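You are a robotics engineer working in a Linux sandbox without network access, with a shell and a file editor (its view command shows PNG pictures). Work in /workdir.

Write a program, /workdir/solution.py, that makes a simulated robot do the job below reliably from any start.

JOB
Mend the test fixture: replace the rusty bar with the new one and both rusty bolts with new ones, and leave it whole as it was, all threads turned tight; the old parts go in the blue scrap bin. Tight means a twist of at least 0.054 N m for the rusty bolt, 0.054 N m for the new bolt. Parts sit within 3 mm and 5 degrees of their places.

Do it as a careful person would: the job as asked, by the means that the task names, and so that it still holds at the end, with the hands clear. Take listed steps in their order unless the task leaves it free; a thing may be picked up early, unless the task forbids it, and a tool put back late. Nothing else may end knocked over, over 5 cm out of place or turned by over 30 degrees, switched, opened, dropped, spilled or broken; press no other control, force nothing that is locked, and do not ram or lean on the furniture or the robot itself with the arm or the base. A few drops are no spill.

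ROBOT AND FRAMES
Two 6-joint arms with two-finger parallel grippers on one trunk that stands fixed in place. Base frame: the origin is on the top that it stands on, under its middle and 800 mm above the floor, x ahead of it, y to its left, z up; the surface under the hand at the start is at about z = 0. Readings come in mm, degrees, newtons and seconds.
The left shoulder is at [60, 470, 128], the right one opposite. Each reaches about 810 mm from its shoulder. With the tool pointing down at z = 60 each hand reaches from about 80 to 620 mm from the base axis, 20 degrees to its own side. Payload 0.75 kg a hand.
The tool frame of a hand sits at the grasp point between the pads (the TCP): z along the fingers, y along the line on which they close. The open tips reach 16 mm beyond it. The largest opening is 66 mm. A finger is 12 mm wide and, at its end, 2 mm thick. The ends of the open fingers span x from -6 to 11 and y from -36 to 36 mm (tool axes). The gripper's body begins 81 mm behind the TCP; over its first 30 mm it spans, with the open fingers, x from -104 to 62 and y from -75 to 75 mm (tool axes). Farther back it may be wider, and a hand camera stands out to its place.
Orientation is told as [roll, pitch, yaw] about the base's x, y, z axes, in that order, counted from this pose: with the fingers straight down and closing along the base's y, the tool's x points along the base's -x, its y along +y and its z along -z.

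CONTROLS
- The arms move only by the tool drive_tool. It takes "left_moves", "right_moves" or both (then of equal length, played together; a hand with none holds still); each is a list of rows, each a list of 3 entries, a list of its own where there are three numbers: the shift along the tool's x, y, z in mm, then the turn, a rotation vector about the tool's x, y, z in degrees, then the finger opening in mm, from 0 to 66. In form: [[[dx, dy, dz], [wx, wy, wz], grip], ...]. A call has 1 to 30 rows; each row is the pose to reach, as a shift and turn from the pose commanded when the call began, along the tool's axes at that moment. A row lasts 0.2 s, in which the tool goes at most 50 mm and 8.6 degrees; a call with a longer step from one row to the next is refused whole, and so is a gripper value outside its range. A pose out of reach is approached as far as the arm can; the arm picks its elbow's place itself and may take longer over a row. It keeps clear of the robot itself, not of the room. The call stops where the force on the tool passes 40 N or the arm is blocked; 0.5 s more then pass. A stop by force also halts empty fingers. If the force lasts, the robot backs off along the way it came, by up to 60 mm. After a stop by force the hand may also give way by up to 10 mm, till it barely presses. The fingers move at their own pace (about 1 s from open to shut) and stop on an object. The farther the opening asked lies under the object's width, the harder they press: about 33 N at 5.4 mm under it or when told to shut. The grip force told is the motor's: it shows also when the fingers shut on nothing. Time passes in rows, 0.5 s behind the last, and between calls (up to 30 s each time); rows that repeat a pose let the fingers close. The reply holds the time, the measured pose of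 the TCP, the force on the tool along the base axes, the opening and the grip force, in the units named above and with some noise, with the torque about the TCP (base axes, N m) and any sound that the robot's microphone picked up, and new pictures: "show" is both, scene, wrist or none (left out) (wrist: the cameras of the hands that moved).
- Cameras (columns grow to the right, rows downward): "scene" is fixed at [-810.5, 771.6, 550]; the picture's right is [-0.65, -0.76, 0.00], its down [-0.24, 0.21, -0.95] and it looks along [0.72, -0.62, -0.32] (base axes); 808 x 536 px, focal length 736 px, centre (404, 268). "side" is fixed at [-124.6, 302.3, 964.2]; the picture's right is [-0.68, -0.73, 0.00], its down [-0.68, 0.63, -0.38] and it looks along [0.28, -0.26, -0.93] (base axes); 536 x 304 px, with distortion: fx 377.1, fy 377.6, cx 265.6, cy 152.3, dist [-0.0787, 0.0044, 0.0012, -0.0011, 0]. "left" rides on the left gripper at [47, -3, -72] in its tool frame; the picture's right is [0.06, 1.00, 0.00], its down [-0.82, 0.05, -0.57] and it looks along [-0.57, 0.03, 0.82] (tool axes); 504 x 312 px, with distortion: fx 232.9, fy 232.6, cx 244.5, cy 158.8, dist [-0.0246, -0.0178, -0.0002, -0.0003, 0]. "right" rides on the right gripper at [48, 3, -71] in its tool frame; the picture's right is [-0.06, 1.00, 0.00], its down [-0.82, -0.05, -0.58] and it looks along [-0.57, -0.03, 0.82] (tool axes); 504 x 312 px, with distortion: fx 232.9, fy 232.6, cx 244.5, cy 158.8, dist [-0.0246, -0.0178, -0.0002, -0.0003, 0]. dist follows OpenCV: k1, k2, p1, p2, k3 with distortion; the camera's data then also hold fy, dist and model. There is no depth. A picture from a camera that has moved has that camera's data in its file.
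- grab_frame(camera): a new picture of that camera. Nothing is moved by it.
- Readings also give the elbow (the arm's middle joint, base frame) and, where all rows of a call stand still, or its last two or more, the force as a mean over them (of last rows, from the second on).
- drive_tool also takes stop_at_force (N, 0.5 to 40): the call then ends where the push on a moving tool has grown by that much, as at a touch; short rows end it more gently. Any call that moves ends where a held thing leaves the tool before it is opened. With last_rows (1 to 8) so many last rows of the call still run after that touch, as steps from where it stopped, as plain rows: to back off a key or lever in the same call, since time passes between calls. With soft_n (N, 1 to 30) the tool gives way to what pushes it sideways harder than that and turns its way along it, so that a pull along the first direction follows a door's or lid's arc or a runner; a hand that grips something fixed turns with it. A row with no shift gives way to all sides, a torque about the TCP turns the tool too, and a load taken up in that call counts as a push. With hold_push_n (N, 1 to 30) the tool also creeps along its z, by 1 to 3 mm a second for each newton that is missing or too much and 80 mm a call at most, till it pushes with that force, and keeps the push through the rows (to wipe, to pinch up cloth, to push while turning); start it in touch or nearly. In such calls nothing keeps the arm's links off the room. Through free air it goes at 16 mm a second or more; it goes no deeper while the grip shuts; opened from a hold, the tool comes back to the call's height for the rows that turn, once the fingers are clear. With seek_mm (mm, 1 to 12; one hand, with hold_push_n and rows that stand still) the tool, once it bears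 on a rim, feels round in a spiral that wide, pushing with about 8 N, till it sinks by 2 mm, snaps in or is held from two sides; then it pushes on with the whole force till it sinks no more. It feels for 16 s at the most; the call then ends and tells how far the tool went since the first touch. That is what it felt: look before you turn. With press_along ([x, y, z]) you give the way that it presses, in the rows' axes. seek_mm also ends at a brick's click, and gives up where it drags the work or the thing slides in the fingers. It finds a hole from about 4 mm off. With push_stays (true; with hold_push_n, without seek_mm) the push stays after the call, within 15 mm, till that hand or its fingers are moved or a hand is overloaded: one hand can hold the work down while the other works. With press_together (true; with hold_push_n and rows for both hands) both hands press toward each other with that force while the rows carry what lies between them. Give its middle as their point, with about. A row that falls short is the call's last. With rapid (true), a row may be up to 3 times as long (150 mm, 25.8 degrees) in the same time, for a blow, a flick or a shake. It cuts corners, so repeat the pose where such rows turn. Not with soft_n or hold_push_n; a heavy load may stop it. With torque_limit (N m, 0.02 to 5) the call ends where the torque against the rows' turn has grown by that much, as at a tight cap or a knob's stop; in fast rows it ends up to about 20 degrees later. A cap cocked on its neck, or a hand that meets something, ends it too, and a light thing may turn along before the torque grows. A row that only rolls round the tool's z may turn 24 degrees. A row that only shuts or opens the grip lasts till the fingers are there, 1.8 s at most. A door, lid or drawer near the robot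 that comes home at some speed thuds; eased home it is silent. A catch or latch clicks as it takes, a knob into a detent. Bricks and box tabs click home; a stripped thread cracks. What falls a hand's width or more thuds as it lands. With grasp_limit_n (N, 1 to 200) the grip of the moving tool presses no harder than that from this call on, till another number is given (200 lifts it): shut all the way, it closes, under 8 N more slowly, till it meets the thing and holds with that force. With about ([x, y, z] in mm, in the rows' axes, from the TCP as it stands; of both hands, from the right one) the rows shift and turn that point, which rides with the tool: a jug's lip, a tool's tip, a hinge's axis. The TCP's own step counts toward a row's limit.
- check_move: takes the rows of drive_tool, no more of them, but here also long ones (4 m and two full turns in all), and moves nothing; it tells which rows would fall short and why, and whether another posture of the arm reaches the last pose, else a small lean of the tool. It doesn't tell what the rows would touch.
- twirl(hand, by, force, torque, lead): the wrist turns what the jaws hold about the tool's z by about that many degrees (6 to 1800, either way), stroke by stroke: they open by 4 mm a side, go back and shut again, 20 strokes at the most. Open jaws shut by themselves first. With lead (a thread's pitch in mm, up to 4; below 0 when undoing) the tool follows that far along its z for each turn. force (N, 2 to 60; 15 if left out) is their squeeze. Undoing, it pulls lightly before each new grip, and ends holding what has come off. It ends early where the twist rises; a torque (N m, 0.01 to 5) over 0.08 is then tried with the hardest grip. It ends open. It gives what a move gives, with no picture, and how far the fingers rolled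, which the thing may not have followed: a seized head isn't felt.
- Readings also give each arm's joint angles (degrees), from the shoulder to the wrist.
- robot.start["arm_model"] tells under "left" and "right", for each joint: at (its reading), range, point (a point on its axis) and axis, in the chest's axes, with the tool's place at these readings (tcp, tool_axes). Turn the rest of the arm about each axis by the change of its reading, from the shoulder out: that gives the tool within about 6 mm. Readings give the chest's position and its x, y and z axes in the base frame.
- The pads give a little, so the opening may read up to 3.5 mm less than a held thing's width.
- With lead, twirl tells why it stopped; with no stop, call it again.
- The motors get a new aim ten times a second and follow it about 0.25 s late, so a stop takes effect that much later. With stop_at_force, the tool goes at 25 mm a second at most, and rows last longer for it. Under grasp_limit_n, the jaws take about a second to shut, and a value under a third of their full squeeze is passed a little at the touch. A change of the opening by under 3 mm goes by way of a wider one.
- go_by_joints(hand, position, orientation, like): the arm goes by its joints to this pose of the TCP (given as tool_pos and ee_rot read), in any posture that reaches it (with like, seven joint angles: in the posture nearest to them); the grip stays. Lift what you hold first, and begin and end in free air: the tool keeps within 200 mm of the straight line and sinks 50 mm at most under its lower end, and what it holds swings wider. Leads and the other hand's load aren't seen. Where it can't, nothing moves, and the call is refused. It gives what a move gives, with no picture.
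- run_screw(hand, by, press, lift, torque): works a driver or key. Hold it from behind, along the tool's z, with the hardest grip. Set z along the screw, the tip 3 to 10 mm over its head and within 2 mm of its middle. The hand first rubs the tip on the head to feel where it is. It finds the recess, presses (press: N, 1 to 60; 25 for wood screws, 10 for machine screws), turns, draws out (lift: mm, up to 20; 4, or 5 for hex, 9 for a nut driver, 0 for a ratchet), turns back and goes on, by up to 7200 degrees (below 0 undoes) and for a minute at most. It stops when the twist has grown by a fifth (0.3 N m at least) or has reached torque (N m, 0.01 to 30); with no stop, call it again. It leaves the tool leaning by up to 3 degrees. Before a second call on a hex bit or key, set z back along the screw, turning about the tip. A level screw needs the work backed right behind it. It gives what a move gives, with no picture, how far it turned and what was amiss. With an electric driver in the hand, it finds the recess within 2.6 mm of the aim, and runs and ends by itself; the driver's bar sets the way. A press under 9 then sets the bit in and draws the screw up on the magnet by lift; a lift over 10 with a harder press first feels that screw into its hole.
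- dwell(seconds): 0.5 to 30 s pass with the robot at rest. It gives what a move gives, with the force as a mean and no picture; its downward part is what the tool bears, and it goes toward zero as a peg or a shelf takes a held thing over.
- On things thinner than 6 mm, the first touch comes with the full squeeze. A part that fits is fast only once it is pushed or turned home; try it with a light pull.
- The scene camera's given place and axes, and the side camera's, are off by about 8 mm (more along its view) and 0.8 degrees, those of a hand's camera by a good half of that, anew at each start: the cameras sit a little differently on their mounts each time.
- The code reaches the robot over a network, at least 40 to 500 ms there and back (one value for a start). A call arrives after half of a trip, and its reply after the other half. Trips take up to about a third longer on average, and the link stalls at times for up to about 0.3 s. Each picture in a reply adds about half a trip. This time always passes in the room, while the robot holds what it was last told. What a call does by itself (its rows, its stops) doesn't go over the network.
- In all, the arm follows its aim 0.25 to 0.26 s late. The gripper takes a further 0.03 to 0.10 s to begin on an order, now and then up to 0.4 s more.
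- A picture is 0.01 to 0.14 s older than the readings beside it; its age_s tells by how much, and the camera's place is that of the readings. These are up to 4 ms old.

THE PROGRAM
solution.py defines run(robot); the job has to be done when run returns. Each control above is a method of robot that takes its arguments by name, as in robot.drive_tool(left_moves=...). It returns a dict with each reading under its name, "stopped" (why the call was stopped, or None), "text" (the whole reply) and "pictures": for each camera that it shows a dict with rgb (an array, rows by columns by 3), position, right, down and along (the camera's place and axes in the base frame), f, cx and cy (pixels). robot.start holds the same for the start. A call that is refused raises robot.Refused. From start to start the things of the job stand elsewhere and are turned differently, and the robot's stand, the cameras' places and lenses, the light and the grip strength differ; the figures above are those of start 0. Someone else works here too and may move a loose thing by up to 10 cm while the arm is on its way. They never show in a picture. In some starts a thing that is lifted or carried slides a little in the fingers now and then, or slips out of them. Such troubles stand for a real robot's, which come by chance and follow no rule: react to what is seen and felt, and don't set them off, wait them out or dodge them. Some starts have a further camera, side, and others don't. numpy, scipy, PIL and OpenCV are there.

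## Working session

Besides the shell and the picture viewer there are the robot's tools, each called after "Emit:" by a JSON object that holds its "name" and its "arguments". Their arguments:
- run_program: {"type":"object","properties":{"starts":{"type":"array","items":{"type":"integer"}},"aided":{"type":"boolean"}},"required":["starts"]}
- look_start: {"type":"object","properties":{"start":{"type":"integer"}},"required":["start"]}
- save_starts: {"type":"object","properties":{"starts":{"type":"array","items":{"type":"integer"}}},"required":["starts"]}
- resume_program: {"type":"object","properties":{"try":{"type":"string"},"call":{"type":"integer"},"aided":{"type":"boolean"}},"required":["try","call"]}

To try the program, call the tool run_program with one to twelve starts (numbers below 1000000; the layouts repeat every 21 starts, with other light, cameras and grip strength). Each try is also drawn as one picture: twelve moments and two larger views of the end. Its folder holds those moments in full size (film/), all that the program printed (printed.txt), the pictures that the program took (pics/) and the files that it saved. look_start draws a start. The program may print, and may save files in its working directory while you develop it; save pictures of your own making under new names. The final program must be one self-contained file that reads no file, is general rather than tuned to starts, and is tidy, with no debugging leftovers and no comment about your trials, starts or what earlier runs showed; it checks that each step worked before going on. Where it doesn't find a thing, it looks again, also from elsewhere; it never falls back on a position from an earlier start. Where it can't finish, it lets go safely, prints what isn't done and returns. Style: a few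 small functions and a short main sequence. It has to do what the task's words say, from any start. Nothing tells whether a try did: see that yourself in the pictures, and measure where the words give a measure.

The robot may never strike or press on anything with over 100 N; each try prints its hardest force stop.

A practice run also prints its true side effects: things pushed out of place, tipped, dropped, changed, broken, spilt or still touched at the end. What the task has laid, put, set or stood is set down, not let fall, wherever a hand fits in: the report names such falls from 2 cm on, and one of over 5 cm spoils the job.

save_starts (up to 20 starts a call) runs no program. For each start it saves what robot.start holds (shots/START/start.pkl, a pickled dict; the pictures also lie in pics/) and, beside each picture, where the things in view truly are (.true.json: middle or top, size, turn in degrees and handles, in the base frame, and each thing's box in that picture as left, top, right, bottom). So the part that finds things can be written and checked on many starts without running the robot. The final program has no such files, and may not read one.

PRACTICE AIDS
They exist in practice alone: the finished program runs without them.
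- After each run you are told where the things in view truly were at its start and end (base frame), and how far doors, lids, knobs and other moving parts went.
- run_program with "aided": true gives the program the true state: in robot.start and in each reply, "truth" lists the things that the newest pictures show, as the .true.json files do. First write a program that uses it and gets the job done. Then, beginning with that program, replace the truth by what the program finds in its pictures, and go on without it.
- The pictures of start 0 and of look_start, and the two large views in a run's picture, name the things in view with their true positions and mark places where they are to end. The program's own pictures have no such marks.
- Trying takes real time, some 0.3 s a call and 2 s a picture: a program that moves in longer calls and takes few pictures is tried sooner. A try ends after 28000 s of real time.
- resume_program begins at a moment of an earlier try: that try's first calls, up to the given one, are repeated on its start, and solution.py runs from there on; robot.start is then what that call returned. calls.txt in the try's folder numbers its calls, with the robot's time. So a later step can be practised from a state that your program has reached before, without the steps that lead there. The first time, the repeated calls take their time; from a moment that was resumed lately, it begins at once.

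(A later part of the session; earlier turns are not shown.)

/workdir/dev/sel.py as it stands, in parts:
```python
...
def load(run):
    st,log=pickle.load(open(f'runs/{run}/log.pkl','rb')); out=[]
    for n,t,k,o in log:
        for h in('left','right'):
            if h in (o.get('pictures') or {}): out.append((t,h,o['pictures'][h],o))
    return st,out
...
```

```bash
cd /workdir && ls . dev src runs && cat src/a_geom.py src/c_view.py
```

```text
.:
dev
pics
runs
shots
solution.py
src
start0
tmp

dev:
arm0.py
base.py
crop.py
e1.py
e2.py
e3.py
e4.py
fit0.py
lib.py
mk.py
mont.py
mp.py
sel.py
summ.py
t1.py
t2.py
t3.py
t4.py
t5.py
t6.py
t7.py
vis0.py

runs:
002_start1
004_start0
005_start0
005_start13
005_start2
005_start3
005_start4
005_start6
006_start0
007_start0

src:
a_geom.py
c_view.py
import cv2
import numpy as np
from scipy import ndimage
from scipy.optimize import least_squares
from scipy.spatial import ConvexHull
from scipy.spatial.transform import Rotation

# ---------------------------------------------------------------- poses

UP = np.array([0.0, 0.0, 1.0])
DOWN_POSE = np.diag([-1.0, 1.0, -1.0])
inv, norm = np.linalg.inv, np.linalg.norm


def unit(v):
    return v / norm(v, axis=-1, keepdims=True)


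def rot(vector):
    """Rotation matrix of a rotation vector in degrees."""
    return cv2.Rodrigues(np.radians(np.array(vector, float)))[0]


def rotvec(R):
    return Rotation.from_matrix(R[:3, :3]).as_rotvec(degrees=True)


def pose(p=(0, 0, 0), R=np.eye(3)):
    T = np.eye(4)
    T[:3, :3], T[:3, 3] = R, p
    return T


def flat(x, y, z, yaw):
    return pose((x, y, z), rot((0, 0, yaw)))


def nudge(T, v):
    """T shifted by v[:3] and turned in place by v[3:], both in its parent's axes."""
    return pose(T[:3, 3] + v[:3], rot(v[3:6]) @ T[:3, :3])


def gap(A, B):
    """The nudge that takes B to A."""
    return np.r_[A[:3, 3] - B[:3, 3], rotvec(A[:3, :3] @ B[:3, :3].T)]


def apply(T, X):
    return np.asarray(X, float) @ T[:3, :3].T + T[:3, 3]


def heading(v):
    return np.degrees(np.arctan2(v[1], v[0]))


def wrap(angle, period=360):
    return (angle + period / 2) % period - period / 2


def angle_between(a, b):
    return np.degrees(np.arccos(np.clip(unit(a) @ unit(b), -1, 1)))


# ---------------------------------------------------------------- shapes

class Solid:
    """A convex piece of a thing; its kind tells how its outline looks."""

    def __init__(self, points, kind):
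        self.points, self.kind = np.asarray(points, float), kind
        hull = ConvexHull(self.points)
        self.faces, self.middle = hull.equations, self.points.mean(0)
        self.planes = np.unique(hull.equations.round(6), axis=0)
        face, corner = np.nonzero(hull.neighbors > np.arange(len(self.faces))[:, None])
        self.sides = np.c_[face, hull.neighbors[face, corner]]
        self.ends = self.points[np.c_[hull.simplices[face, (corner + 1) % 3],
                                      hull.simplices[face, (corner + 2) % 3]]]

    def moved(self, T, kind=None):
        return Solid(apply(T, self.points), kind or self.kind)

    def hit(self, eye, rays):
        """How far along each ray the piece is met; inf where it is missed."""
        slope = rays @ self.planes[:, :3].T
        t = -(self.planes[:, :3] @ eye + self.planes[:, 3]) / np.where(slope == 0, 1e-12, slope)
        near, far = np.where(slope < 0, t, 0).max(1), np.where(slope >= 0, t, np.inf).min(1)
        return np.where(near < far, near, np.inf)

    def rim(self, eye, step):
        """Points on the outline seen from eye, each with its way along and its way out."""
        front = self.faces[:, :3] @ eye + self.faces[:, 3] > 0
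        a, b = self.ends[front[self.sides[:, 0]] != front[self.sides[:, 1]]].transpose(1, 0, 2)
        count = np.maximum(1, np.round(norm(np.cross(b - a, unit(a - eye)), axis=1) / step)).astype(int)
        edge = np.repeat(np.arange(len(a)), count)
        share = (np.arange(len(edge)) - (np.cumsum(count) - count)[edge] + 0.5) / count[edge]
        X, along = a[edge] + (b - a)[edge] * share[:, None], unit(b - a)[edge]
        out = unit(np.cross(along, X - eye))
        return X, along, out * np.sign(((X - self.middle) * out).sum(1))[:, None]

    def depth(self, X):
        """How deep each point lies inside; below zero it is outside."""
        return -(X @ self.planes[:, :3].T + self.planes[:, 3]).max(-1)


def block(half_x, half_y, z0, z1, kind, x=0, y=0):
    return Solid([(x + a, y + b, z) for a in (-half_x, half_x) for b in (-half_y, half_y)
                  for z in (z0, z1)], kind)


def post(radius, z0, z1, kind, x=0, y=0, sides=16):
    a = np.arange(sides) * 2 * np.pi / sides
    return Solid([(x + radius * c, y + radius * s, z) for c, s in zip(np.cos(a), np.sin(a))
                  for z in (z0, z1)], kind)
# ---------------------------------------------------------------- pictures

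# How the colour changes from inside a kind of piece to outside it (weights of R, G, B).
LOOKS = {"dark": (0.33, 0.33, 0.33), "plate": (0.33, 0.33, 0.33), "socket": (0.33, 0.33, 0.33),
         "rust": (-2.0, 2.0, 0.0), "brass": (-0.5, -0.7, 1.2), "blue": (0.4, 0.4, -0.8),
         "board": (0.7, 0.2, -0.6), "steel": (0.0, 0.0, 0.0)}


class View:
    """A picture with its lens, its camera's pose and what hides parts of it."""

    def __init__(self, picture):
        self.rgb = picture["rgb"].astype(np.float32)
        self.focal = np.array([picture["f"], picture.get("fy", picture["f"])])
        self.centre = np.array([picture["cx"], picture["cy"]])
        self.dist = np.array(picture.get("dist", np.zeros(5)), float)
        axes = np.array([picture[k] for k in ("right", "down", "along")]).T
        self.camera = pose(picture["position"], Rotation.from_matrix(axes).as_matrix())
        self.clear = np.zeros(self.rgb.shape[:2], np.uint8)
        self.clear[2:-2, 2:-2] = 1
        self.slopes = None

    def pixels(self, X, camera=None):
        camera = self.camera if camera is None else camera
        local = (X - camera[:3, 3]) @ camera[:3, :3]
        xy = local[..., :2] / np.maximum(local[..., 2:], 1.0)
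        r2 = np.minimum((xy ** 2).sum(-1, keepdims=True), 2.0)
        return xy * (1 + r2 * (self.dist[0] + r2 * self.dist[1])) * self.focal + self.centre

    def rays(self, pixels):
        xy = seen = (np.asarray(pixels, float) - self.centre) / self.focal
        for _ in range(6):
            r2 = (xy ** 2).sum(-1, keepdims=True)
            xy = seen / (1 + r2 * (self.dist[0] + r2 * self.dist[1]))
        return np.concatenate([xy, np.ones_like(r2)], -1) @ self.camera[:3, :3].T

    def on_level(self, pixels, z):
        rays, eye = self.rays(pixels), self.camera[:3, 3]
        return eye + rays * (z - eye[2]) / np.minimum(rays[..., 2:], -1e-3)

    def at(self, image, pixels):
        u = np.clip(pixels + 0.5, 0, np.array(self.clear.shape[::-1]) - 1).astype(int)
        return image[u[..., 1], u[..., 0]]

    def mask(self, solids, camera=None, grow=0):
        mask = np.zeros_like(self.clear)
        for solid in solids:
            corners = np.clip(self.pixels(solid.points, camera), -5000, 5000)
            cv2.fillConvexPoly(mask, cv2.convexHull(np.round(corners).astype(np.int32)), 1)
        return cv2.dilate(mask, np.ones((2 * grow + 1,) * 2, np.uint8))

    def gradient(self, pixels):
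        """Colour slopes at these pixels: [..., colour, (right, down)]."""
        if self.slopes is None:
            soft = cv2.GaussianBlur(self.rgb, (0, 0), 1.0)
            self.slopes = np.stack([cv2.Sobel(soft, -1, 1, 0), cv2.Sobel(soft, -1, 0, 1)], -1) / 8
        return self.at(self.slopes, pixels)


class Outline:
    """The visible outline of a thing's pieces, as a camera placed in the thing's frame sees it."""

    def __init__(self, solids, view, camera, step=2.5, among=()):
        eye, every = camera[:3, 3], [*solids, *among]
        rims = [solid.rim(eye, step / 2 if solid.kind == "socket" else step) for solid in solids]
        X, along, out = (np.concatenate(part) for part in zip(*rims))
        owner = np.repeat(np.arange(len(solids)), [len(rim[0]) for rim in rims])
        kinds = np.array([solid.kind for solid in every] + ["nothing"])

        def first_hit(offset):
            hits = np.array([solid.hit(eye, X + offset * out - eye) for solid in every])
            return np.where(np.isfinite(hits.min(0)), hits.argmin(0), -1), hits.min(0)

        inside, (outside, how_far), beyond = first_hit(-0.3)[0], first_hit(0.3), first_hit(1.2)[0]
        keep = (inside == owner) & (kinds[outside] != kinds[owner]) & (how_far > 0.97)
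        keep &= (kinds[beyond] == kinds[outside]) & np.isin(kinds[owner], list(LOOKS))
        self.take(view, camera, X[keep], along[keep], out[keep], kinds[owner][keep])

    def take(self, view, camera, X, along, out, kinds):
        self.view, self.X, self.kinds, self.u = view, X, kinds, view.pixels(X, camera)
        across = unit(view.pixels(X + 0.1 * along, camera) - self.u + 1e-9)[:, ::-1] * (1, -1)
        self.normal = across * np.sign(((view.pixels(X + 0.1 * out, camera) - self.u) * across).sum(1))[:, None]
        self.look = np.array([LOOKS[kind] for kind in kinds]).reshape(-1, 3)

    def contrast(self, change):
        """Strength of colour changes [point, ..., colour] in the way each point expects them."""
        look = self.look.reshape(-1, *[1] * (change.ndim - 2), 3)
        return np.where(look.any(-1), (change * look).sum(-1), np.abs(change).max(-1))

    def match(self, u):
        """How well the outline fits the picture at each of several places u[point, place]."""
        change = (self.view.gradient(u) * self.normal[:, None, None]).sum(-1)
        return (np.clip(self.contrast(change), 0, 8) * self.view.at(self.view.clear, u)).sum(0) / 8

    def snap(self, span):
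        """Finds the picture's edge within span pixels of each point."""
        s = np.arange(-span - 1.5, span + 1.75, 0.5)
        path = (self.u[:, None] + self.normal[:, None] * s[:, None]).astype(np.float32)
        colours = cv2.remap(self.view.rgb, path, None, cv2.INTER_LINEAR) if len(path) else np.zeros((0, len(s), 3))
        strength, s = self.contrast(colours[:, 4:] - colours[:, :-4]), s[2:-2]
        k = (strength * np.exp(-0.5 * (s / span) ** 2))[:, 1:-1].argmax(1) + 1
        a, b, c = (strength[np.arange(len(k)), k + j] for j in (-1, 0, 1))
        self.shift = s[k] + 0.25 * np.clip((a - c) / np.minimum(a - 2 * b + c, -1e-6), -2, 2)
        self.edge = self.u + self.normal * self.shift[:, None]
        self.seen = self.view.at(self.view.clear, self.u) * self.view.at(self.view.clear, self.edge) > 0
        self.weight = self.seen * np.clip((b - 4) / 16, 0, 1)
        return self

    def misfit(self, camera):
        return ((self.view.pixels(self.X, camera) - self.edge) * self.normal).sum(1) * self.weight
```

```bash
cd /workdir && cat dev/arm0.py dev/e4.py dev/mk.py dev/lib.py dev/sel.py
```

```text
import pickle
np.set_printoptions(suppress=True,linewidth=170,precision=2)
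FRICTION=np.array([0.08,0.6,0.45,0.15,0.17,0.17])
NOM={'left':np.array([[0.0598,-0.8168,-0.5738,47.55],[0.9982,0.0488,0.0346,-2.78],[-0.0002,-0.5748,0.8183,-71.46],[0,0,0,1]]),'right':np.array([[-0.0598,-0.8167,-0.574,47.32],[0.9982,-0.049,-0.0343,2.87],[-0.0002,-0.575,0.8182,-70.61],[0,0,0,1]])}
FH=[[(9.2,0,17),(9.2,1,17.2),(-.6,0,16.2),(-.6,2,16),(16.4,17.8,-20),(16,3.5,-20),(-17.6,4.6,-30),(-17,20,-30)],
    [(17,3.5,-20),(-17.6,4.6,-30),(22,22,-22),(22,60,-30),(-17,60,-30),(27,5,-45),(27,60,-45),(-26,6,-55),(-26,60,-55),(20,5,-62),(20,60,-62)]]
def fingers(o): return [Solid([(x,sg*(y+o/2),z) for x,y,z in pts],'finger') for sg in(-1,1) for pts in FH]
LOG=[]
def tool(x,y,z,yaw,pitch=0): return pose((x,y,z),rot((0,0,yaw))@rot((0,pitch,0))@DOWN_POSE)
class Arm:
    def __init__(s,robot,side):
        s.robot,s.side=robot,side; m=robot.start.get('arm_model',{}).get(side) or pickle.load(open('/workdir/shots/0/start.pkl','rb'))['arm_model'][side]; s.m=m
        s.used=[0,1,3,4,5,6]; chest=np.array([0,0,128.])
        s.axes=unit(np.array(m['axis'])[s.used]); s.points=np.array(m['point'])[s.used]+chest; s.q0=np.array(m['at'])[s.used]
        s.T0=pose(np.array(m['tcp'])+chest,Rotation.from_matrix(np.array(m['tool_axes']).T).as_matrix())
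        s.lag=np.zeros(6); s.E=np.zeros(6); s.read(robot.start); s.grip=66; s.M=NOM[side]
    def fk(s,q):
        T=np.eye(4); ax=[];pt=[]
        for a,p,d in zip(s.axes,s.points,q-s.q0):
            ax.append(T[:3,:3]@a);pt.append(apply(T,p)); R=rot(a*d); T=T@pose(p-R@p,R)
        T=T@s.T0; ax=np.array(ax)
        return T,np.r_[np.radians(np.cross(ax,T[:3,3]-np.array(pt))).T,ax.T]
    def ik(s,T,q):
        for _ in range(30):
            F,J=s.fk(q); d=np.linalg.solve(J.T@J+1e-4*np.eye(6),J.T@gap(T,F)); q=q+d*min(1,15/(abs(d).max()+1e-9))
            if abs(d).max()<1e-3: break
        return q
    def read(s,o):
        h=s.side; s.o=o; s.T=pose(o[h+'_tool_pos'],Rotation.from_euler('xyz',o[h+'_ee_rot'],degrees=True).as_matrix()@DOWN_POSE)
        s.q=s.ik(s.T,np.array(o[h+'_joint angles'])[s.used]); s.opening=o[h+'_opening']; s.force=np.array(o.get(h+'_mean force',o[h+'_contact_force']))
    @property
    def true(s): return nudge(s.T,s.E)
    def call(s,name,tag='',**k):
        q=s.q; o=getattr(s.robot,name)(**k); LOG.append((name,tag,k,o))
        if s.side+'_tool_pos' in o: s.read(o)
        return o
    def go(s,target,grip=None,step=40,hold=1,tag='',**k):
        if grip is not None: s.grip=grip
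        goal=nudge(target,-s.E); d=gap(goal,s.T); n=int(max(1,np.ceil(norm(d[:3])/step),np.ceil(norm(d[3:])/7)))
        c0=inv(s.fk(s.q+s.lag)[0]); q=q0=s.q; lag=s.lag; rows=[]
        for i in range(1,n+1):
            qn=s.ik(nudge(s.T,d*i/n),q); dq=qn-q; w=np.clip(abs(dq)/0.04,0,1); lag=lag*(1-w)+w*np.sign(dq)*FRICTION; q=qn
            r=c0@s.fk(q+lag)[0]; rows.append([r[:3,3].tolist(),rotvec(r).tolist(),s.grip])
        rows+=[rows[-1]]*min(hold,30-n)
        o=s.call('drive_tool',tag,**{s.side+'_moves':rows},**k)
        s.lag=np.clip(q+lag-s.q,-FRICTION*1.3,FRICTION*1.3) if not o['stopped'] else s.lag*0
        moved=(abs(dq)>0.3)&(abs(s.q-q0)>.3); s.lag=np.where(moved,np.sign(dq)*FRICTION,s.lag)
        print(f"{o['t']:6.1f}",tag,'d',d[:3].round(1),'err',gap(s.T,goal).round(1),'F',s.force.round(1),'open',s.opening,o['stopped'] or '')
        return o
    def settle(s,target,tol=.5,**k):
        for i in range(5):
            s.go(target,**k); e=gap(s.true,target)
            if norm(e[:3])<tol and norm(e[3:])<.5: break
    def look(s,tag=''):
        o=s.robot.grab_frame(camera=s.side); LOG.append(('grab_frame',tag,{},{**s.o,**o})); v=View(o['pictures'][s.side])
        v.clear&=1-v.mask(fingers(s.opening),s.M,3); v.camera=s.true@s.M; return v
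    def aim(s,v,solids,F,spans=(5,4,3,2,2),W=np.array([4,4,4,1.5,1.5,2.]),R=3):
        cam=lambda x:inv(F)@nudge(s.T,s.E+x)@s.M
        o=Outline(solids,v,cam(np.zeros(6))); C=v.camera[:3,:3]
        xs=[np.r_[C@[a,b,0],0,0,c] for a in np.arange(-R,R+.1,.5)*3 for b in np.arange(-R,R+.1,.5)*3 for c in ((-3,0,3) if R>3 else (0,))]
        x=xs[o.match(np.stack([v.pixels(o.X,cam(x)) for x in xs],1)).argmax()]
        for L in spans:
            o=Outline(solids,v,cam(x)).snap(L); r=least_squares(lambda x:np.r_[o.misfit(cam(x)),x/W],x,loss='soft_l1',f_scale=L/8); x=r.x
        s.E=s.E+x; print('   aim',x.round(1),'E',s.E.round(1),'med',np.median(abs(r.fun[:-6][o.weight>0])).round(2))
def fixture(bar='rust',bolts=(-28,28)):
    S=[block(45,85,0,16,'plate'),block(22.5,52,16,50,'dark')]+[post(2.3,22.2,22.3,'socket',a*32.2,b*70.8,8) for a in(-1,1) for b in(-1,1)]
    if bar: S+=[block(13,42,50,64,bar)]+[post(8,64,76,bar,0,y) for y in(-28,28)]
    return S+[post(9.81,76,83,'rust',0,y,6) for y in bolts]
def brief(o,h='right'):
    print('   ',[l for l in o['text'].split('\n') if not l.startswith(('left' if h=='right' else 'right','chest',h+'_elbow',h+'_joint'))])
def things(o,name): return [(t['centre'],t.get('yaw'),t.get('tilt')) for t in o.get('truth',[]) if t['name']==name and 'centre' in t]
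def roll(A,by,grip,pre=None,rate=22.5,tag='',dz=0,**k):
    n=int(np.ceil(abs(by)/rate)); rows=[[[0,0,0],[0,0,0],grip]]*(1 if pre is None else pre)+[[[0,0,dz*i/n],[0,0,by*i/n],grip] for i in range(1,n+1)]
    A.grip=grip; o=A.call('drive_tool',tag,**{A.side+'_moves':rows},**k); h=A.side
    print(f"{o['t']:6.1f}",tag,'roll',by,A.true[:3,3].round(1),'yaw',o[h+'_ee_rot'][2],'F',A.force.round(1),'Tz',o[h+'_torque'][2],'open',A.opening,o[h+'_grasp_force'],o['stopped'] or '',[l for l in o['text'].split('\n') if 'sound' in l or 'hear' in l])
    return o
def run(robot):
    R=Arm(robot,'right'); R.M=nudge(R.M,MOUNT_R)
    F=flat(120,-20,0,0); y=-20
    try:
        R.go(tool(200,-140,230,60)); R.go(tool(120,y-70,190,90)); R.aim(R.look('fix'),fixture(),F,R=6)
        R.go(tool(120,y-35,130,90)); R.aim(R.look('fix'),fixture(),F)
        R.go(tool(120,y-28,108,90),grip=32); R.aim(R.look('fix'),fixture(),F)
        R.go(tool(120,y-28,92,90),step=5); R.go(tool(120,y-28,92,90))
        for i in range(14):
            roll(R,180,30,tag='back')
            v=R.look('back'); print(things(LOG[-1][3],'rusty bolt'))
            if i%3==2: R.go(tool(120,y-28,92+min(.75*i,8),-90))
            roll(R,-180,0,tag='undo',grasp_limit_n=15,dz=-.75*(i<11))
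            if i%3==0: R.look('held')
        T=R.true
        for dz in (5,10,20,35,45): R.go(nudge(T,np.r_[0,0,dz,0,0,0]),step=5,show='wrist',tag='lift'); print(things(R.o,'rusty bolt'))
    finally: pickle.dump((robot.start,LOG),open('log.pkl','wb'))
import pickle,sys
g,N,V=pickle.load(open('/workdir/tmp/finger.pkl','rb'))
s=''.join(open('/workdir/'+f).read()+'\n' for f in ['src/a_geom.py','src/c_view.py','dev/arm0.py',sys.argv[1]])
n=int(sys.argv[2]); m=pickle.load(open(f'/workdir/shots/{n}/start.pkl','rb'))['arm_model']
s=s.replace("MOUNT_R",f"np.array({V[(n,'right')].round(2).tolist()})").replace("MOUNT_L",f"np.array({V[(n,'left')].round(2).tolist()})").replace("pickle.load(open('/workdir/shots/0/start.pkl','rb'))['arm_model'][side]",repr(m)+'[side]')
open('/workdir/solution.py','w').write(s)
import pickle,json,sys,glob,time
for f in ['a_geom']: exec(open(f'/workdir/src/{f}.py').read())
sys.path.insert(0,'/workdir/dev')
from mont import montage
from sel import load
from vis0 import proj,camT
np.set_printoptions(suppress=True,linewidth=170,precision=2)
def toolT(o,h): return pose(o[h+'_tool_pos'],Rotation.from_euler('xyz',o[h+'_ee_rot'],degrees=True).as_matrix()@DOWN_POSE)
exec(open('/workdir/src/c_view.py').read())
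def fingers(o):
    return [Solid([(x,sg*(y+o/2),z) for x,y,z in pts],'finger') for sg in(-1,1) for pts in FH]
FH=[[(9.2,0,17),(9.2,1,17.2),(-.6,0,16.2),(-.6,2,16),(16.4,17.8,-20),(16,3.5,-20),(-17.6,4.6,-30),(-17,20,-30)],
    [(17,3.5,-20),(-17.6,4.6,-30),(22,22,-22),(22,60,-30),(-17,60,-30),(27,5,-45),(27,60,-45),(-26,6,-55),(-26,60,-55),(20,5,-62),(20,60,-62)]]
def draw(view,pts,Z=2,box=None,col=(0,255,0)):
    x0,y0,x1,y1=box or (0,0,view.rgb.shape[1],view.rgb.shape[0])
    im=cv2.resize(np.ascontiguousarray(view.rgb[y0:y1,x0:x1,::-1]).astype(np.uint8),None,fx=Z,fy=Z,interpolation=cv2.INTER_CUBIC)
    for u in np.reshape(pts,(-1,2)): cv2.circle(im,tuple(int(a) for a in np.clip((u-[x0,y0]+.5)*Z,-1e4,1e4)),1 if Z>2 else 0,col,-1)
    return im
def truth(s,name,cam='scene'):
    out=[]
    for c in('scene','side'):
        out=[t for t in json.load(open(f'/workdir/shots/{s%21}/pics/000_{c}.true.json'))['things'] if t['name']==name and 'centre' in t]
        if out: return out
import sys,pickle,cv2,numpy as np
sys.path.insert(0,'dev')
from mont import montage
def load(run):
    st,log=pickle.load(open(f'runs/{run}/log.pkl','rb')); out=[]
    for n,t,k,o in log:
        for h in('left','right'):
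            if h in (o.get('pictures') or {}): out.append((t,h,o['pictures'][h],o))
    return st,out
if __name__=='__main__':
    ims=[]
    for a in sys.argv[2:]:
        run,tag,idx=a.split(':'); L=[x for x in load(run)[1] if x[0]==tag]
        for i in (idx.split(',') if idx else range(len(L))):
            im=np.ascontiguousarray(L[int(i)][2]['rgb'][...,::-1]); cv2.putText(im,f'{run[4:]} {tag} {i}',(5,305),0,0.5,(0,0,255),1); ims.append(im)
    cv2.imwrite('tmp/m.png',montage(ims,int(sys.argv[1])))
```

View /workdir/start0/pics/000_scene.png

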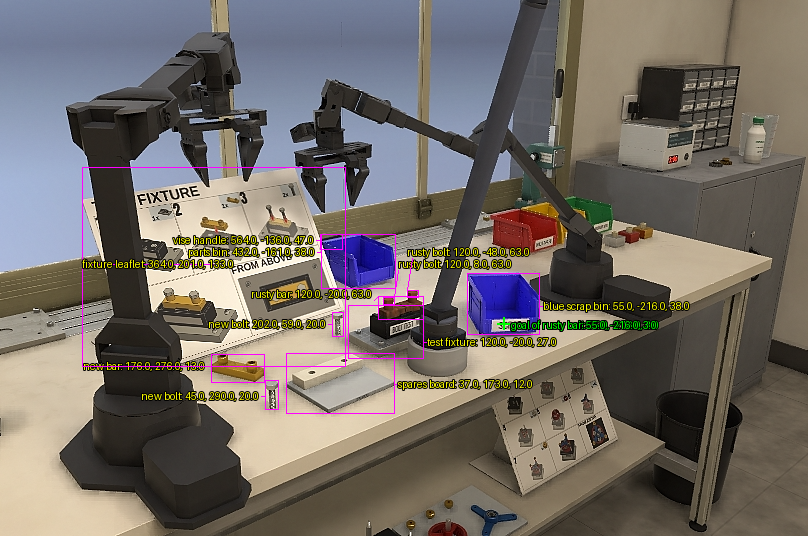

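```bash
cd /workdir && ls runs/007_start0 runs/007_start0/film && cat runs/007_start0/printed.txt | head -70 && cat runs/007_start0/calls.txt | tail -12 && cat shots/0/pics/000_scene.true.json | python3 -c "
import json,sys
for t in json.load(sys.stdin)['things']: print(t)"
```

```text
runs/007_start0:
calls.txt
film
film.png
log.pkl
pics
printed.txt
solution.py

runs/007_start0/film:
00_0s.png
01_13s.png
02_20s.png
03_33s.png
04_39s.png
05_53s.png
06_59s.png
07_72s.png
08_78s.png
09_92s.png
10_98s.png
11_109s.png
   2.6  d [ -89.1 -135.6    5.2] err [-0.6 -1.4 -1.5 -0.1 -0.  -0.3] F [2.6 7.8 3.7] open 66.3 
   4.5  d [-79.4  51.4 -38.5] err [-1.1  0.5  0.5  0.2 -0.4  0.3] F [-1.  -6.6 -1.2] open 66.3 
   aim [ 3.1  1.4  0.8 -0.1 -1.1  3. ] E [ 3.1  1.4  0.8 -0.1 -1.1  3. ] med 0.25
   6.4  d [ -2.   33.1 -61.3] err [ 1.7 -0.3  0.8 -0.4 -0.1 -0.1] F [-0.5 -6.7 -0.7] open 66.3 
   aim [-1.2  1.   0.9 -0.2 -0.1  0.1] E [ 1.9  2.4  1.6 -0.3 -1.2  3.1] med 0.31
   7.8  d [ -0.5   6.3 -23.6] err [ 1.3  1.8  1.1  0.3 -0.1 -0.1] F [1.1 0.1 3.7] open 31.9 
   aim [-0.2 -0.  -0.1  0.   0.   0.1] E [ 1.6  2.4  1.5 -0.3 -1.2  3.2] med 0.32
   9.7  d [ -1.   -1.8 -17. ] err [-0.4  0.1  0.8  0.3  0.2  0.2] F [0.6 1.2 4.5] open 31.9 
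  10.8  d [ 0.4 -0.1 -0.8] err [-0.5  0.1  0.   0.2  0.2  0.3] F [-0.8 -5.  -0.4] open 31.9 
  13.4 back roll 180 [119.6 -47.3  92.8] yaw -93.0 F [-0.2 -4.8  0.2] Tz 0.0 open 29.8 0.0  []
[([120.0, 8.0, 63.0], -90.0, 0), ([120.0, -48.0, 63.0], -90.0, 0)]
  16.8 undo roll -180 [120.  -47.6  93.1] yaw 86.5 F [ 0.4 -2.6  4.9] Tz 0.03 open 16.1 15.0  []
  19.6 back roll 180 [120.  -47.   93.3] yaw -92.8 F [-1.2 -4.7  0.4] Tz 0.0 open 29.8 0.1  []
[([120.0, 8.0, 63.0], -90.0, 0), ([120.0, -48.0, 63.0], 58.0, 0)]
  23.1 undo roll -180 [120.2 -47.8  93.8] yaw 86.0 F [-0.1 -4.3  2.6] Tz -0.05 open 16.2 12.8  []
  25.9 back roll 180 [119.7 -46.8  93.8] yaw -92.9 F [-0.2 -4.4 -0.8] Tz 0.01 open 30.6 0.1  []
[([120.0, 8.0, 63.0], -90.0, 0), ([120.0, -48.0, 64.0], -122.0, 0)]
  27.1  d [ 0.3 -1.2 -0.3] err [-1.1 -1.4 -1.6  0.3  0.2 -0.1] F [ 1.5 10.  -0.9] open 30.6 
  30.6 undo roll -180 [120.  -46.7  93.3] yaw 85.6 F [ 1.7 10.7 -4.9] Tz -0.02 open 16.2 14.8  []
  33.2 back roll 180 [119.1 -49.9  93.4] yaw -93.0 F [ 0.9  6.9 -1.6] Tz 0.01 open 30.0 0.0  []
[([120.0, 7.0, 63.0], -90.0, 0), ([120.0, -49.0, 65.0], 59.0, 0)]
  36.6 undo roll -180 [120.2 -48.3  94.1] yaw 85.7 F [ 0.5  8.1 -0.3] Tz 0.02 open 16.7 12.6  []
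  39.4 back roll 180 [119.2 -50.1  94.4] yaw -93.3 F [ 1.   8.4 -0.8] Tz 0.02 open 30.3 0.1  []
[([120.0, 6.0, 63.0], -90.0, 0), ([120.0, -50.0, 65.0], -121.0, 0)]
  42.9 undo roll -180 [120.  -48.2  95.4] yaw 86.0 F [ 1.2  6.5 -1.1] Tz 0.0 open 16.3 13.2  []
  45.5 back roll 180 [119.3 -50.   95.6] yaw -93.2 F [ 0.   4.3 -0.9] Tz 0.01 open 30.1 0.1  []
[([120.0, 6.0, 63.0], -90.0, 0), ([120.0, -50.0, 66.0], 59.0, 0)]
  46.7  d [0.7 2.  0.1] err [ 0.2  2.4  3.2  0.6 -0.5 -0.6] F [ 0.  -7.2 -1.3] open 30.1 
  50.0 undo roll -180 [119.9 -49.   98.9] yaw 86.0 F [ -2.  -12.5   2.6] Tz -0.03 open 16.4 12.6  []
  52.6 back roll 180 [120.1 -45.2  99.5] yaw -93.2 F [-0.7 -4.5 -1. ] Tz -0.01 open 30.3 0.1  []
[([120.0, 6.0, 63.0], -90.0, 0), ([120.0, -50.0, 67.0], -121.0, 0)]
  56.0 undo roll -180 [119.7 -49.2  99. ] yaw 85.8 F [-0.9 -8.5  3.1] Tz -0.04 open 16.4 12.5  []
  58.8 back roll 180 [119.7 -46.1  99.5] yaw -93.0 F [-2.5 -5.4 -1.7] Tz 0.03 open 30.4 0.1  []
[([120.0, 6.0, 63.0], -90.0, 0), ([120.0, -50.0, 68.0], 58.0, 0)]
  62.3 undo roll -180 [119.9 -48.8  99.7] yaw 85.8 F [-1.5 -9.7  3.2] Tz -0.02 open 16.1 12.6  []
  64.9 back roll 180 [119.6 -45.8 100.1] yaw -93.0 F [ 0.3 -2.3  0.8] Tz 0.02 open 30.1 0.1  []
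[([120.0, 6.0, 63.0], -90.0, 0), ([120.0, -50.0, 68.0], -122.0, 0)]
  66.1  d [ 0.4 -2.2 -2.1] err [-1.1  0.1 -0.7  0.2  0.2 -0.4] F [ 1.6  9.8 -0.6] open 30.1 
  69.5 undo roll -180 [119.8 -50.1  98.2] yaw 85.9 F [ 1.   3.  -0.2] Tz -0.02 open 16.3 12.9  []
  72.2 back roll 180 [119.2 -49.8  98.5] yaw -93.2 F [ 0.   0.1 -1.8] Tz 0.03 open 29.9 0.0  []
[([120.0, 6.0, 63.0], -90.0, 0), ([120.0, -50.0, 69.0], 58.0, 0)]
  75.6 undo roll -180 [120.  -48.5  99.5] yaw 85.8 F [2.  5.3 0.6] Tz 0.01 open 16.1 12.7  []
  78.4 back roll 180 [119.3 -49.   99.5] yaw -93.2 F [ 1.1  6.6 -0.9] Tz -0.04 open 30.4 0.1  []
[([120.0, 6.0, 63.0], -90.0, 0), ([120.0, -50.0, 70.0], -122.0, 0)]
  81.8 undo roll -180 [119.7 -49.   99.9] yaw 86.2 F [0.7 3.2 0.3] Tz 0.02 open 16.2 12.9  []
  84.5 back roll 180 [118.9 -50.1 100.5] yaw -93.2 F [0.3 2.8 0. ] Tz -0.01 open 30.3 0.0  []
[([120.0, 6.0, 63.0], -90.0, 0), ([119.0, -50.0, 70.0], 58.0, 0)]
  85.7  d [ 1.1  2.1 -0.5] err [ 0.3  3.3  1.9  0.4 -0.2 -0.6] F [-0.3 -7.5 -0.6] open 30.3 
  88.9 undo roll -180 [120.1 -48.5 101.4] yaw 85.8 F [ -2.1 -13.1   1. ] Tz -0.02 open 16.4 12.8  []
  91.6 back roll 180 [120.6 -43.9 102.3] yaw -93.4 F [-1.7 -5.  -0.5] Tz -0.07 open 30.1 0.1  []
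[([120.0, 7.0, 63.0], -90.0, 0), ([120.0, -48.0, 70.0], -121.0, 0)]
  95.0 undo roll -180 [120.4 -47.9 100.9] yaw 85.8 F [-1.  -9.8  4.4] Tz -0.01 open 16.2 13.3  []
  97.8 back roll 180 [120.6 -44.2 101.1] yaw -93.3 F [-0.4 -3.2  0. ] Tz -0.02 open 30.2 0.0  []
[([120.0, 7.0, 63.0], -90.0, 0), ([120.0, -48.0, 70.0], 59.0, 0)]
 101.4 undo roll -180 [120.5 -47.8 101. ] yaw 85.8 F [-1.4 -9.7  2.6] Tz 0.01 open 16.1 12.9  []
 102.5 lift d [0. 0. 5.] err [-0.1  0.  -3.5  0.1 -0.1  0.5] F [ 0.8 -0.1 -3.4] open 16.3 
[([120.0, 7.0, 63.0], -90.0, 0), ([120.0, -48.0, 72.0], -121.0, 0)]
 104.0 lift d [0.1 0.  8.5] err [-0.7  1.2 -0.6  0.3  0.1  0.2] F [-0.1 -1.9 -5. ] open 16.3 
[([120.0, 7.0, 63.0], -90.0, 0), ([120.0, -47.0, 80.0], -121.0, 1)]
 105.4 lift d [ 0.7 -1.2 10.6] err [-0.1  1.2  0.9  0.2 -0.  -0.2] F [ 0.   0.2 -5.2] open 16.3 
[([120.0, 7.0, 63.0], -90.0, 0), ([120.0, -47.0, 91.0], -121.0, 1)]
 106.9 lift d [ 0.1 -1.2 14.1] err [-0.6 -0.6 -0.6 -0.1  0.   0. ] F [ 1.  -0.5 -5.1] open 16.3 
[([120.0, 7.0, 63.0], -90.0, 0), ([120.0, -49.0, 105.0], -121.0, 1)]
 108.6 lift d [ 0.6  0.6 10.6] err [-0.5 -0.1  0.  -0.1  0.   0.1] F [-0.2  1.4 -3.9] open 16.3 
[([120.0, 7.0, 63.0], -90.0, 0), ([121.0, -49.0, 115.0], -121.0, 1)]
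54 91.6 s drive_tool
55 91.7 s grab_frame
56 95.0 s drive_tool
57 95.1 s grab_frame
58 97.8 s drive_tool
59 98.0 s grab_frame
60 101.4 s drive_tool
61 102.5 s drive_tool
62 104.0 s drive_tool
63 105.4 s drive_tool
64 106.9 s drive_tool
65 108.6 s drive_tool
{'name': 'new bar', 'centre': [176.0, 276.0, 13.0], 'size': [84.0, 26.0, 26.0], 'yaw': -154.0, 'tilt': 0, 'foot_top_z': [0.0, 26.0], 'box': [211, 354, 264, 382]}
{'name': 'new bolt', 'centre': [202.0, 59.0, 20.0], 'size': [17.0, 20.0, 41.0], 'yaw': 3.0, 'tilt': 0, 'foot_top_z': [0.0, 41.0], 'box': [332, 312, 343, 336]}
{'name': 'new bolt', 'centre': [45.0, 290.0, 20.0], 'size': [17.0, 20.0, 41.0], 'yaw': 25.0, 'tilt': 0, 'foot_top_z': [0.0, 41.0], 'box': [265, 380, 278, 409]}
{'name': 'rusty bar', 'centre': [120.0, -20.0, 63.0], 'size': [84.0, 26.0, 26.0], 'yaw': -90.0, 'tilt': 0, 'foot_top_z': [50.0, 76.0], 'box': [378, 296, 423, 319]}
{'name': 'rusty bolt', 'centre': [120.0, 8.0, 63.0], 'size': [17.0, 20.0, 41.0], 'yaw': -90.0, 'tilt': 0, 'foot_top_z': [42.0, 83.0], 'box': [383, 297, 394, 304]}
{'name': 'rusty bolt', 'centre': [120.0, -48.0, 63.0], 'size': [17.0, 20.0, 41.0], 'yaw': -90.0, 'tilt': 0, 'foot_top_z': [42.0, 83.0], 'box': [407, 290, 418, 297]}
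{'name': 'blue scrap bin', 'top': [55.0, -216.0, 3.0], 'size': [88.0, 104.0], 'yaw': -123.0}
{'name': 'fixture leaflet', 'centre': [364.0, 201.0, 133.0], 'size': [420.0, 193.0, 265.0], 'yaw': -86.0, 'tilt': 0, 'foot_top_z': [0.0, 265.0], 'box': [82, 167, 345, 366]}
{'name': 'test fixture', 'centre': [120.0, -20.0, 27.0], 'size': [170.0, 90.0, 54.0], 'yaw': -90.0, 'tilt': 0, 'foot_top_z': [0.0, 54.0], 'box': [348, 305, 423, 358]}
{'name': 'vise release button', 'centre': [515.0, -23.0, 48.0], 'handles': [[511.0, -23.0, 48.0]], 'moves': 'slides', 'axis': [1.0, 0.0, 0.0], 'now': -0.0, 'shut_open': [0.0, 6.0]}
{'name': 'parts bin', 'centre': [432.0, -161.0, 38.0], 'size': [105.0, 139.0, 76.0], 'yaw': -92.0, 'tilt': 0, 'foot_top_z': [0.0, 76.0], 'box': [321, 234, 395, 288]}
{'name': 'vise jaw', 'centre': [564.0, 46.0, 33.0], 'handles': [[564.0, 50.0, 58.0]], 'moves': 'slides', 'axis': [0.0, -1.0, 0.0], 'now': 61.6, 'shut_open': [0.0, 97.0]}
{'name': 'test block', 'centre': [563.0, 91.0, 43.0], 'size': [62.0, 56.0, 67.0], 'yaw': -90.0, 'tilt': 0, 'foot_top_z': [9.0, 76.0]}
{'name': 'vise handle', 'centre': [564.0, -136.0, 47.0], 'handles': [[564.0, -175.0, 47.0]], 'moves': 'turns', 'axis': [0.0, -1.0, 0.0], 'pivot': [564.0, 35.0, 47.0], 'now': 0.0, 'shut_open': [0.0, 360.0], 'box': [320, 234, 342, 249]}
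{'name': 'blue scrap bin', 'centre': [55.0, -216.0, 38.0], 'size': [105.0, 139.0, 76.0], 'yaw': -123.0, 'tilt': 0, 'foot_top_z': [0.0, 76.0], 'box': [467, 273, 539, 334]}
{'name': 'spares board', 'centre': [37.0, 173.0, 12.0], 'size': [130.0, 110.0, 24.0], 'yaw': -88.0, 'tilt': 0, 'foot_top_z': [0.0, 24.0], 'box': [286, 353, 394, 413]}
```

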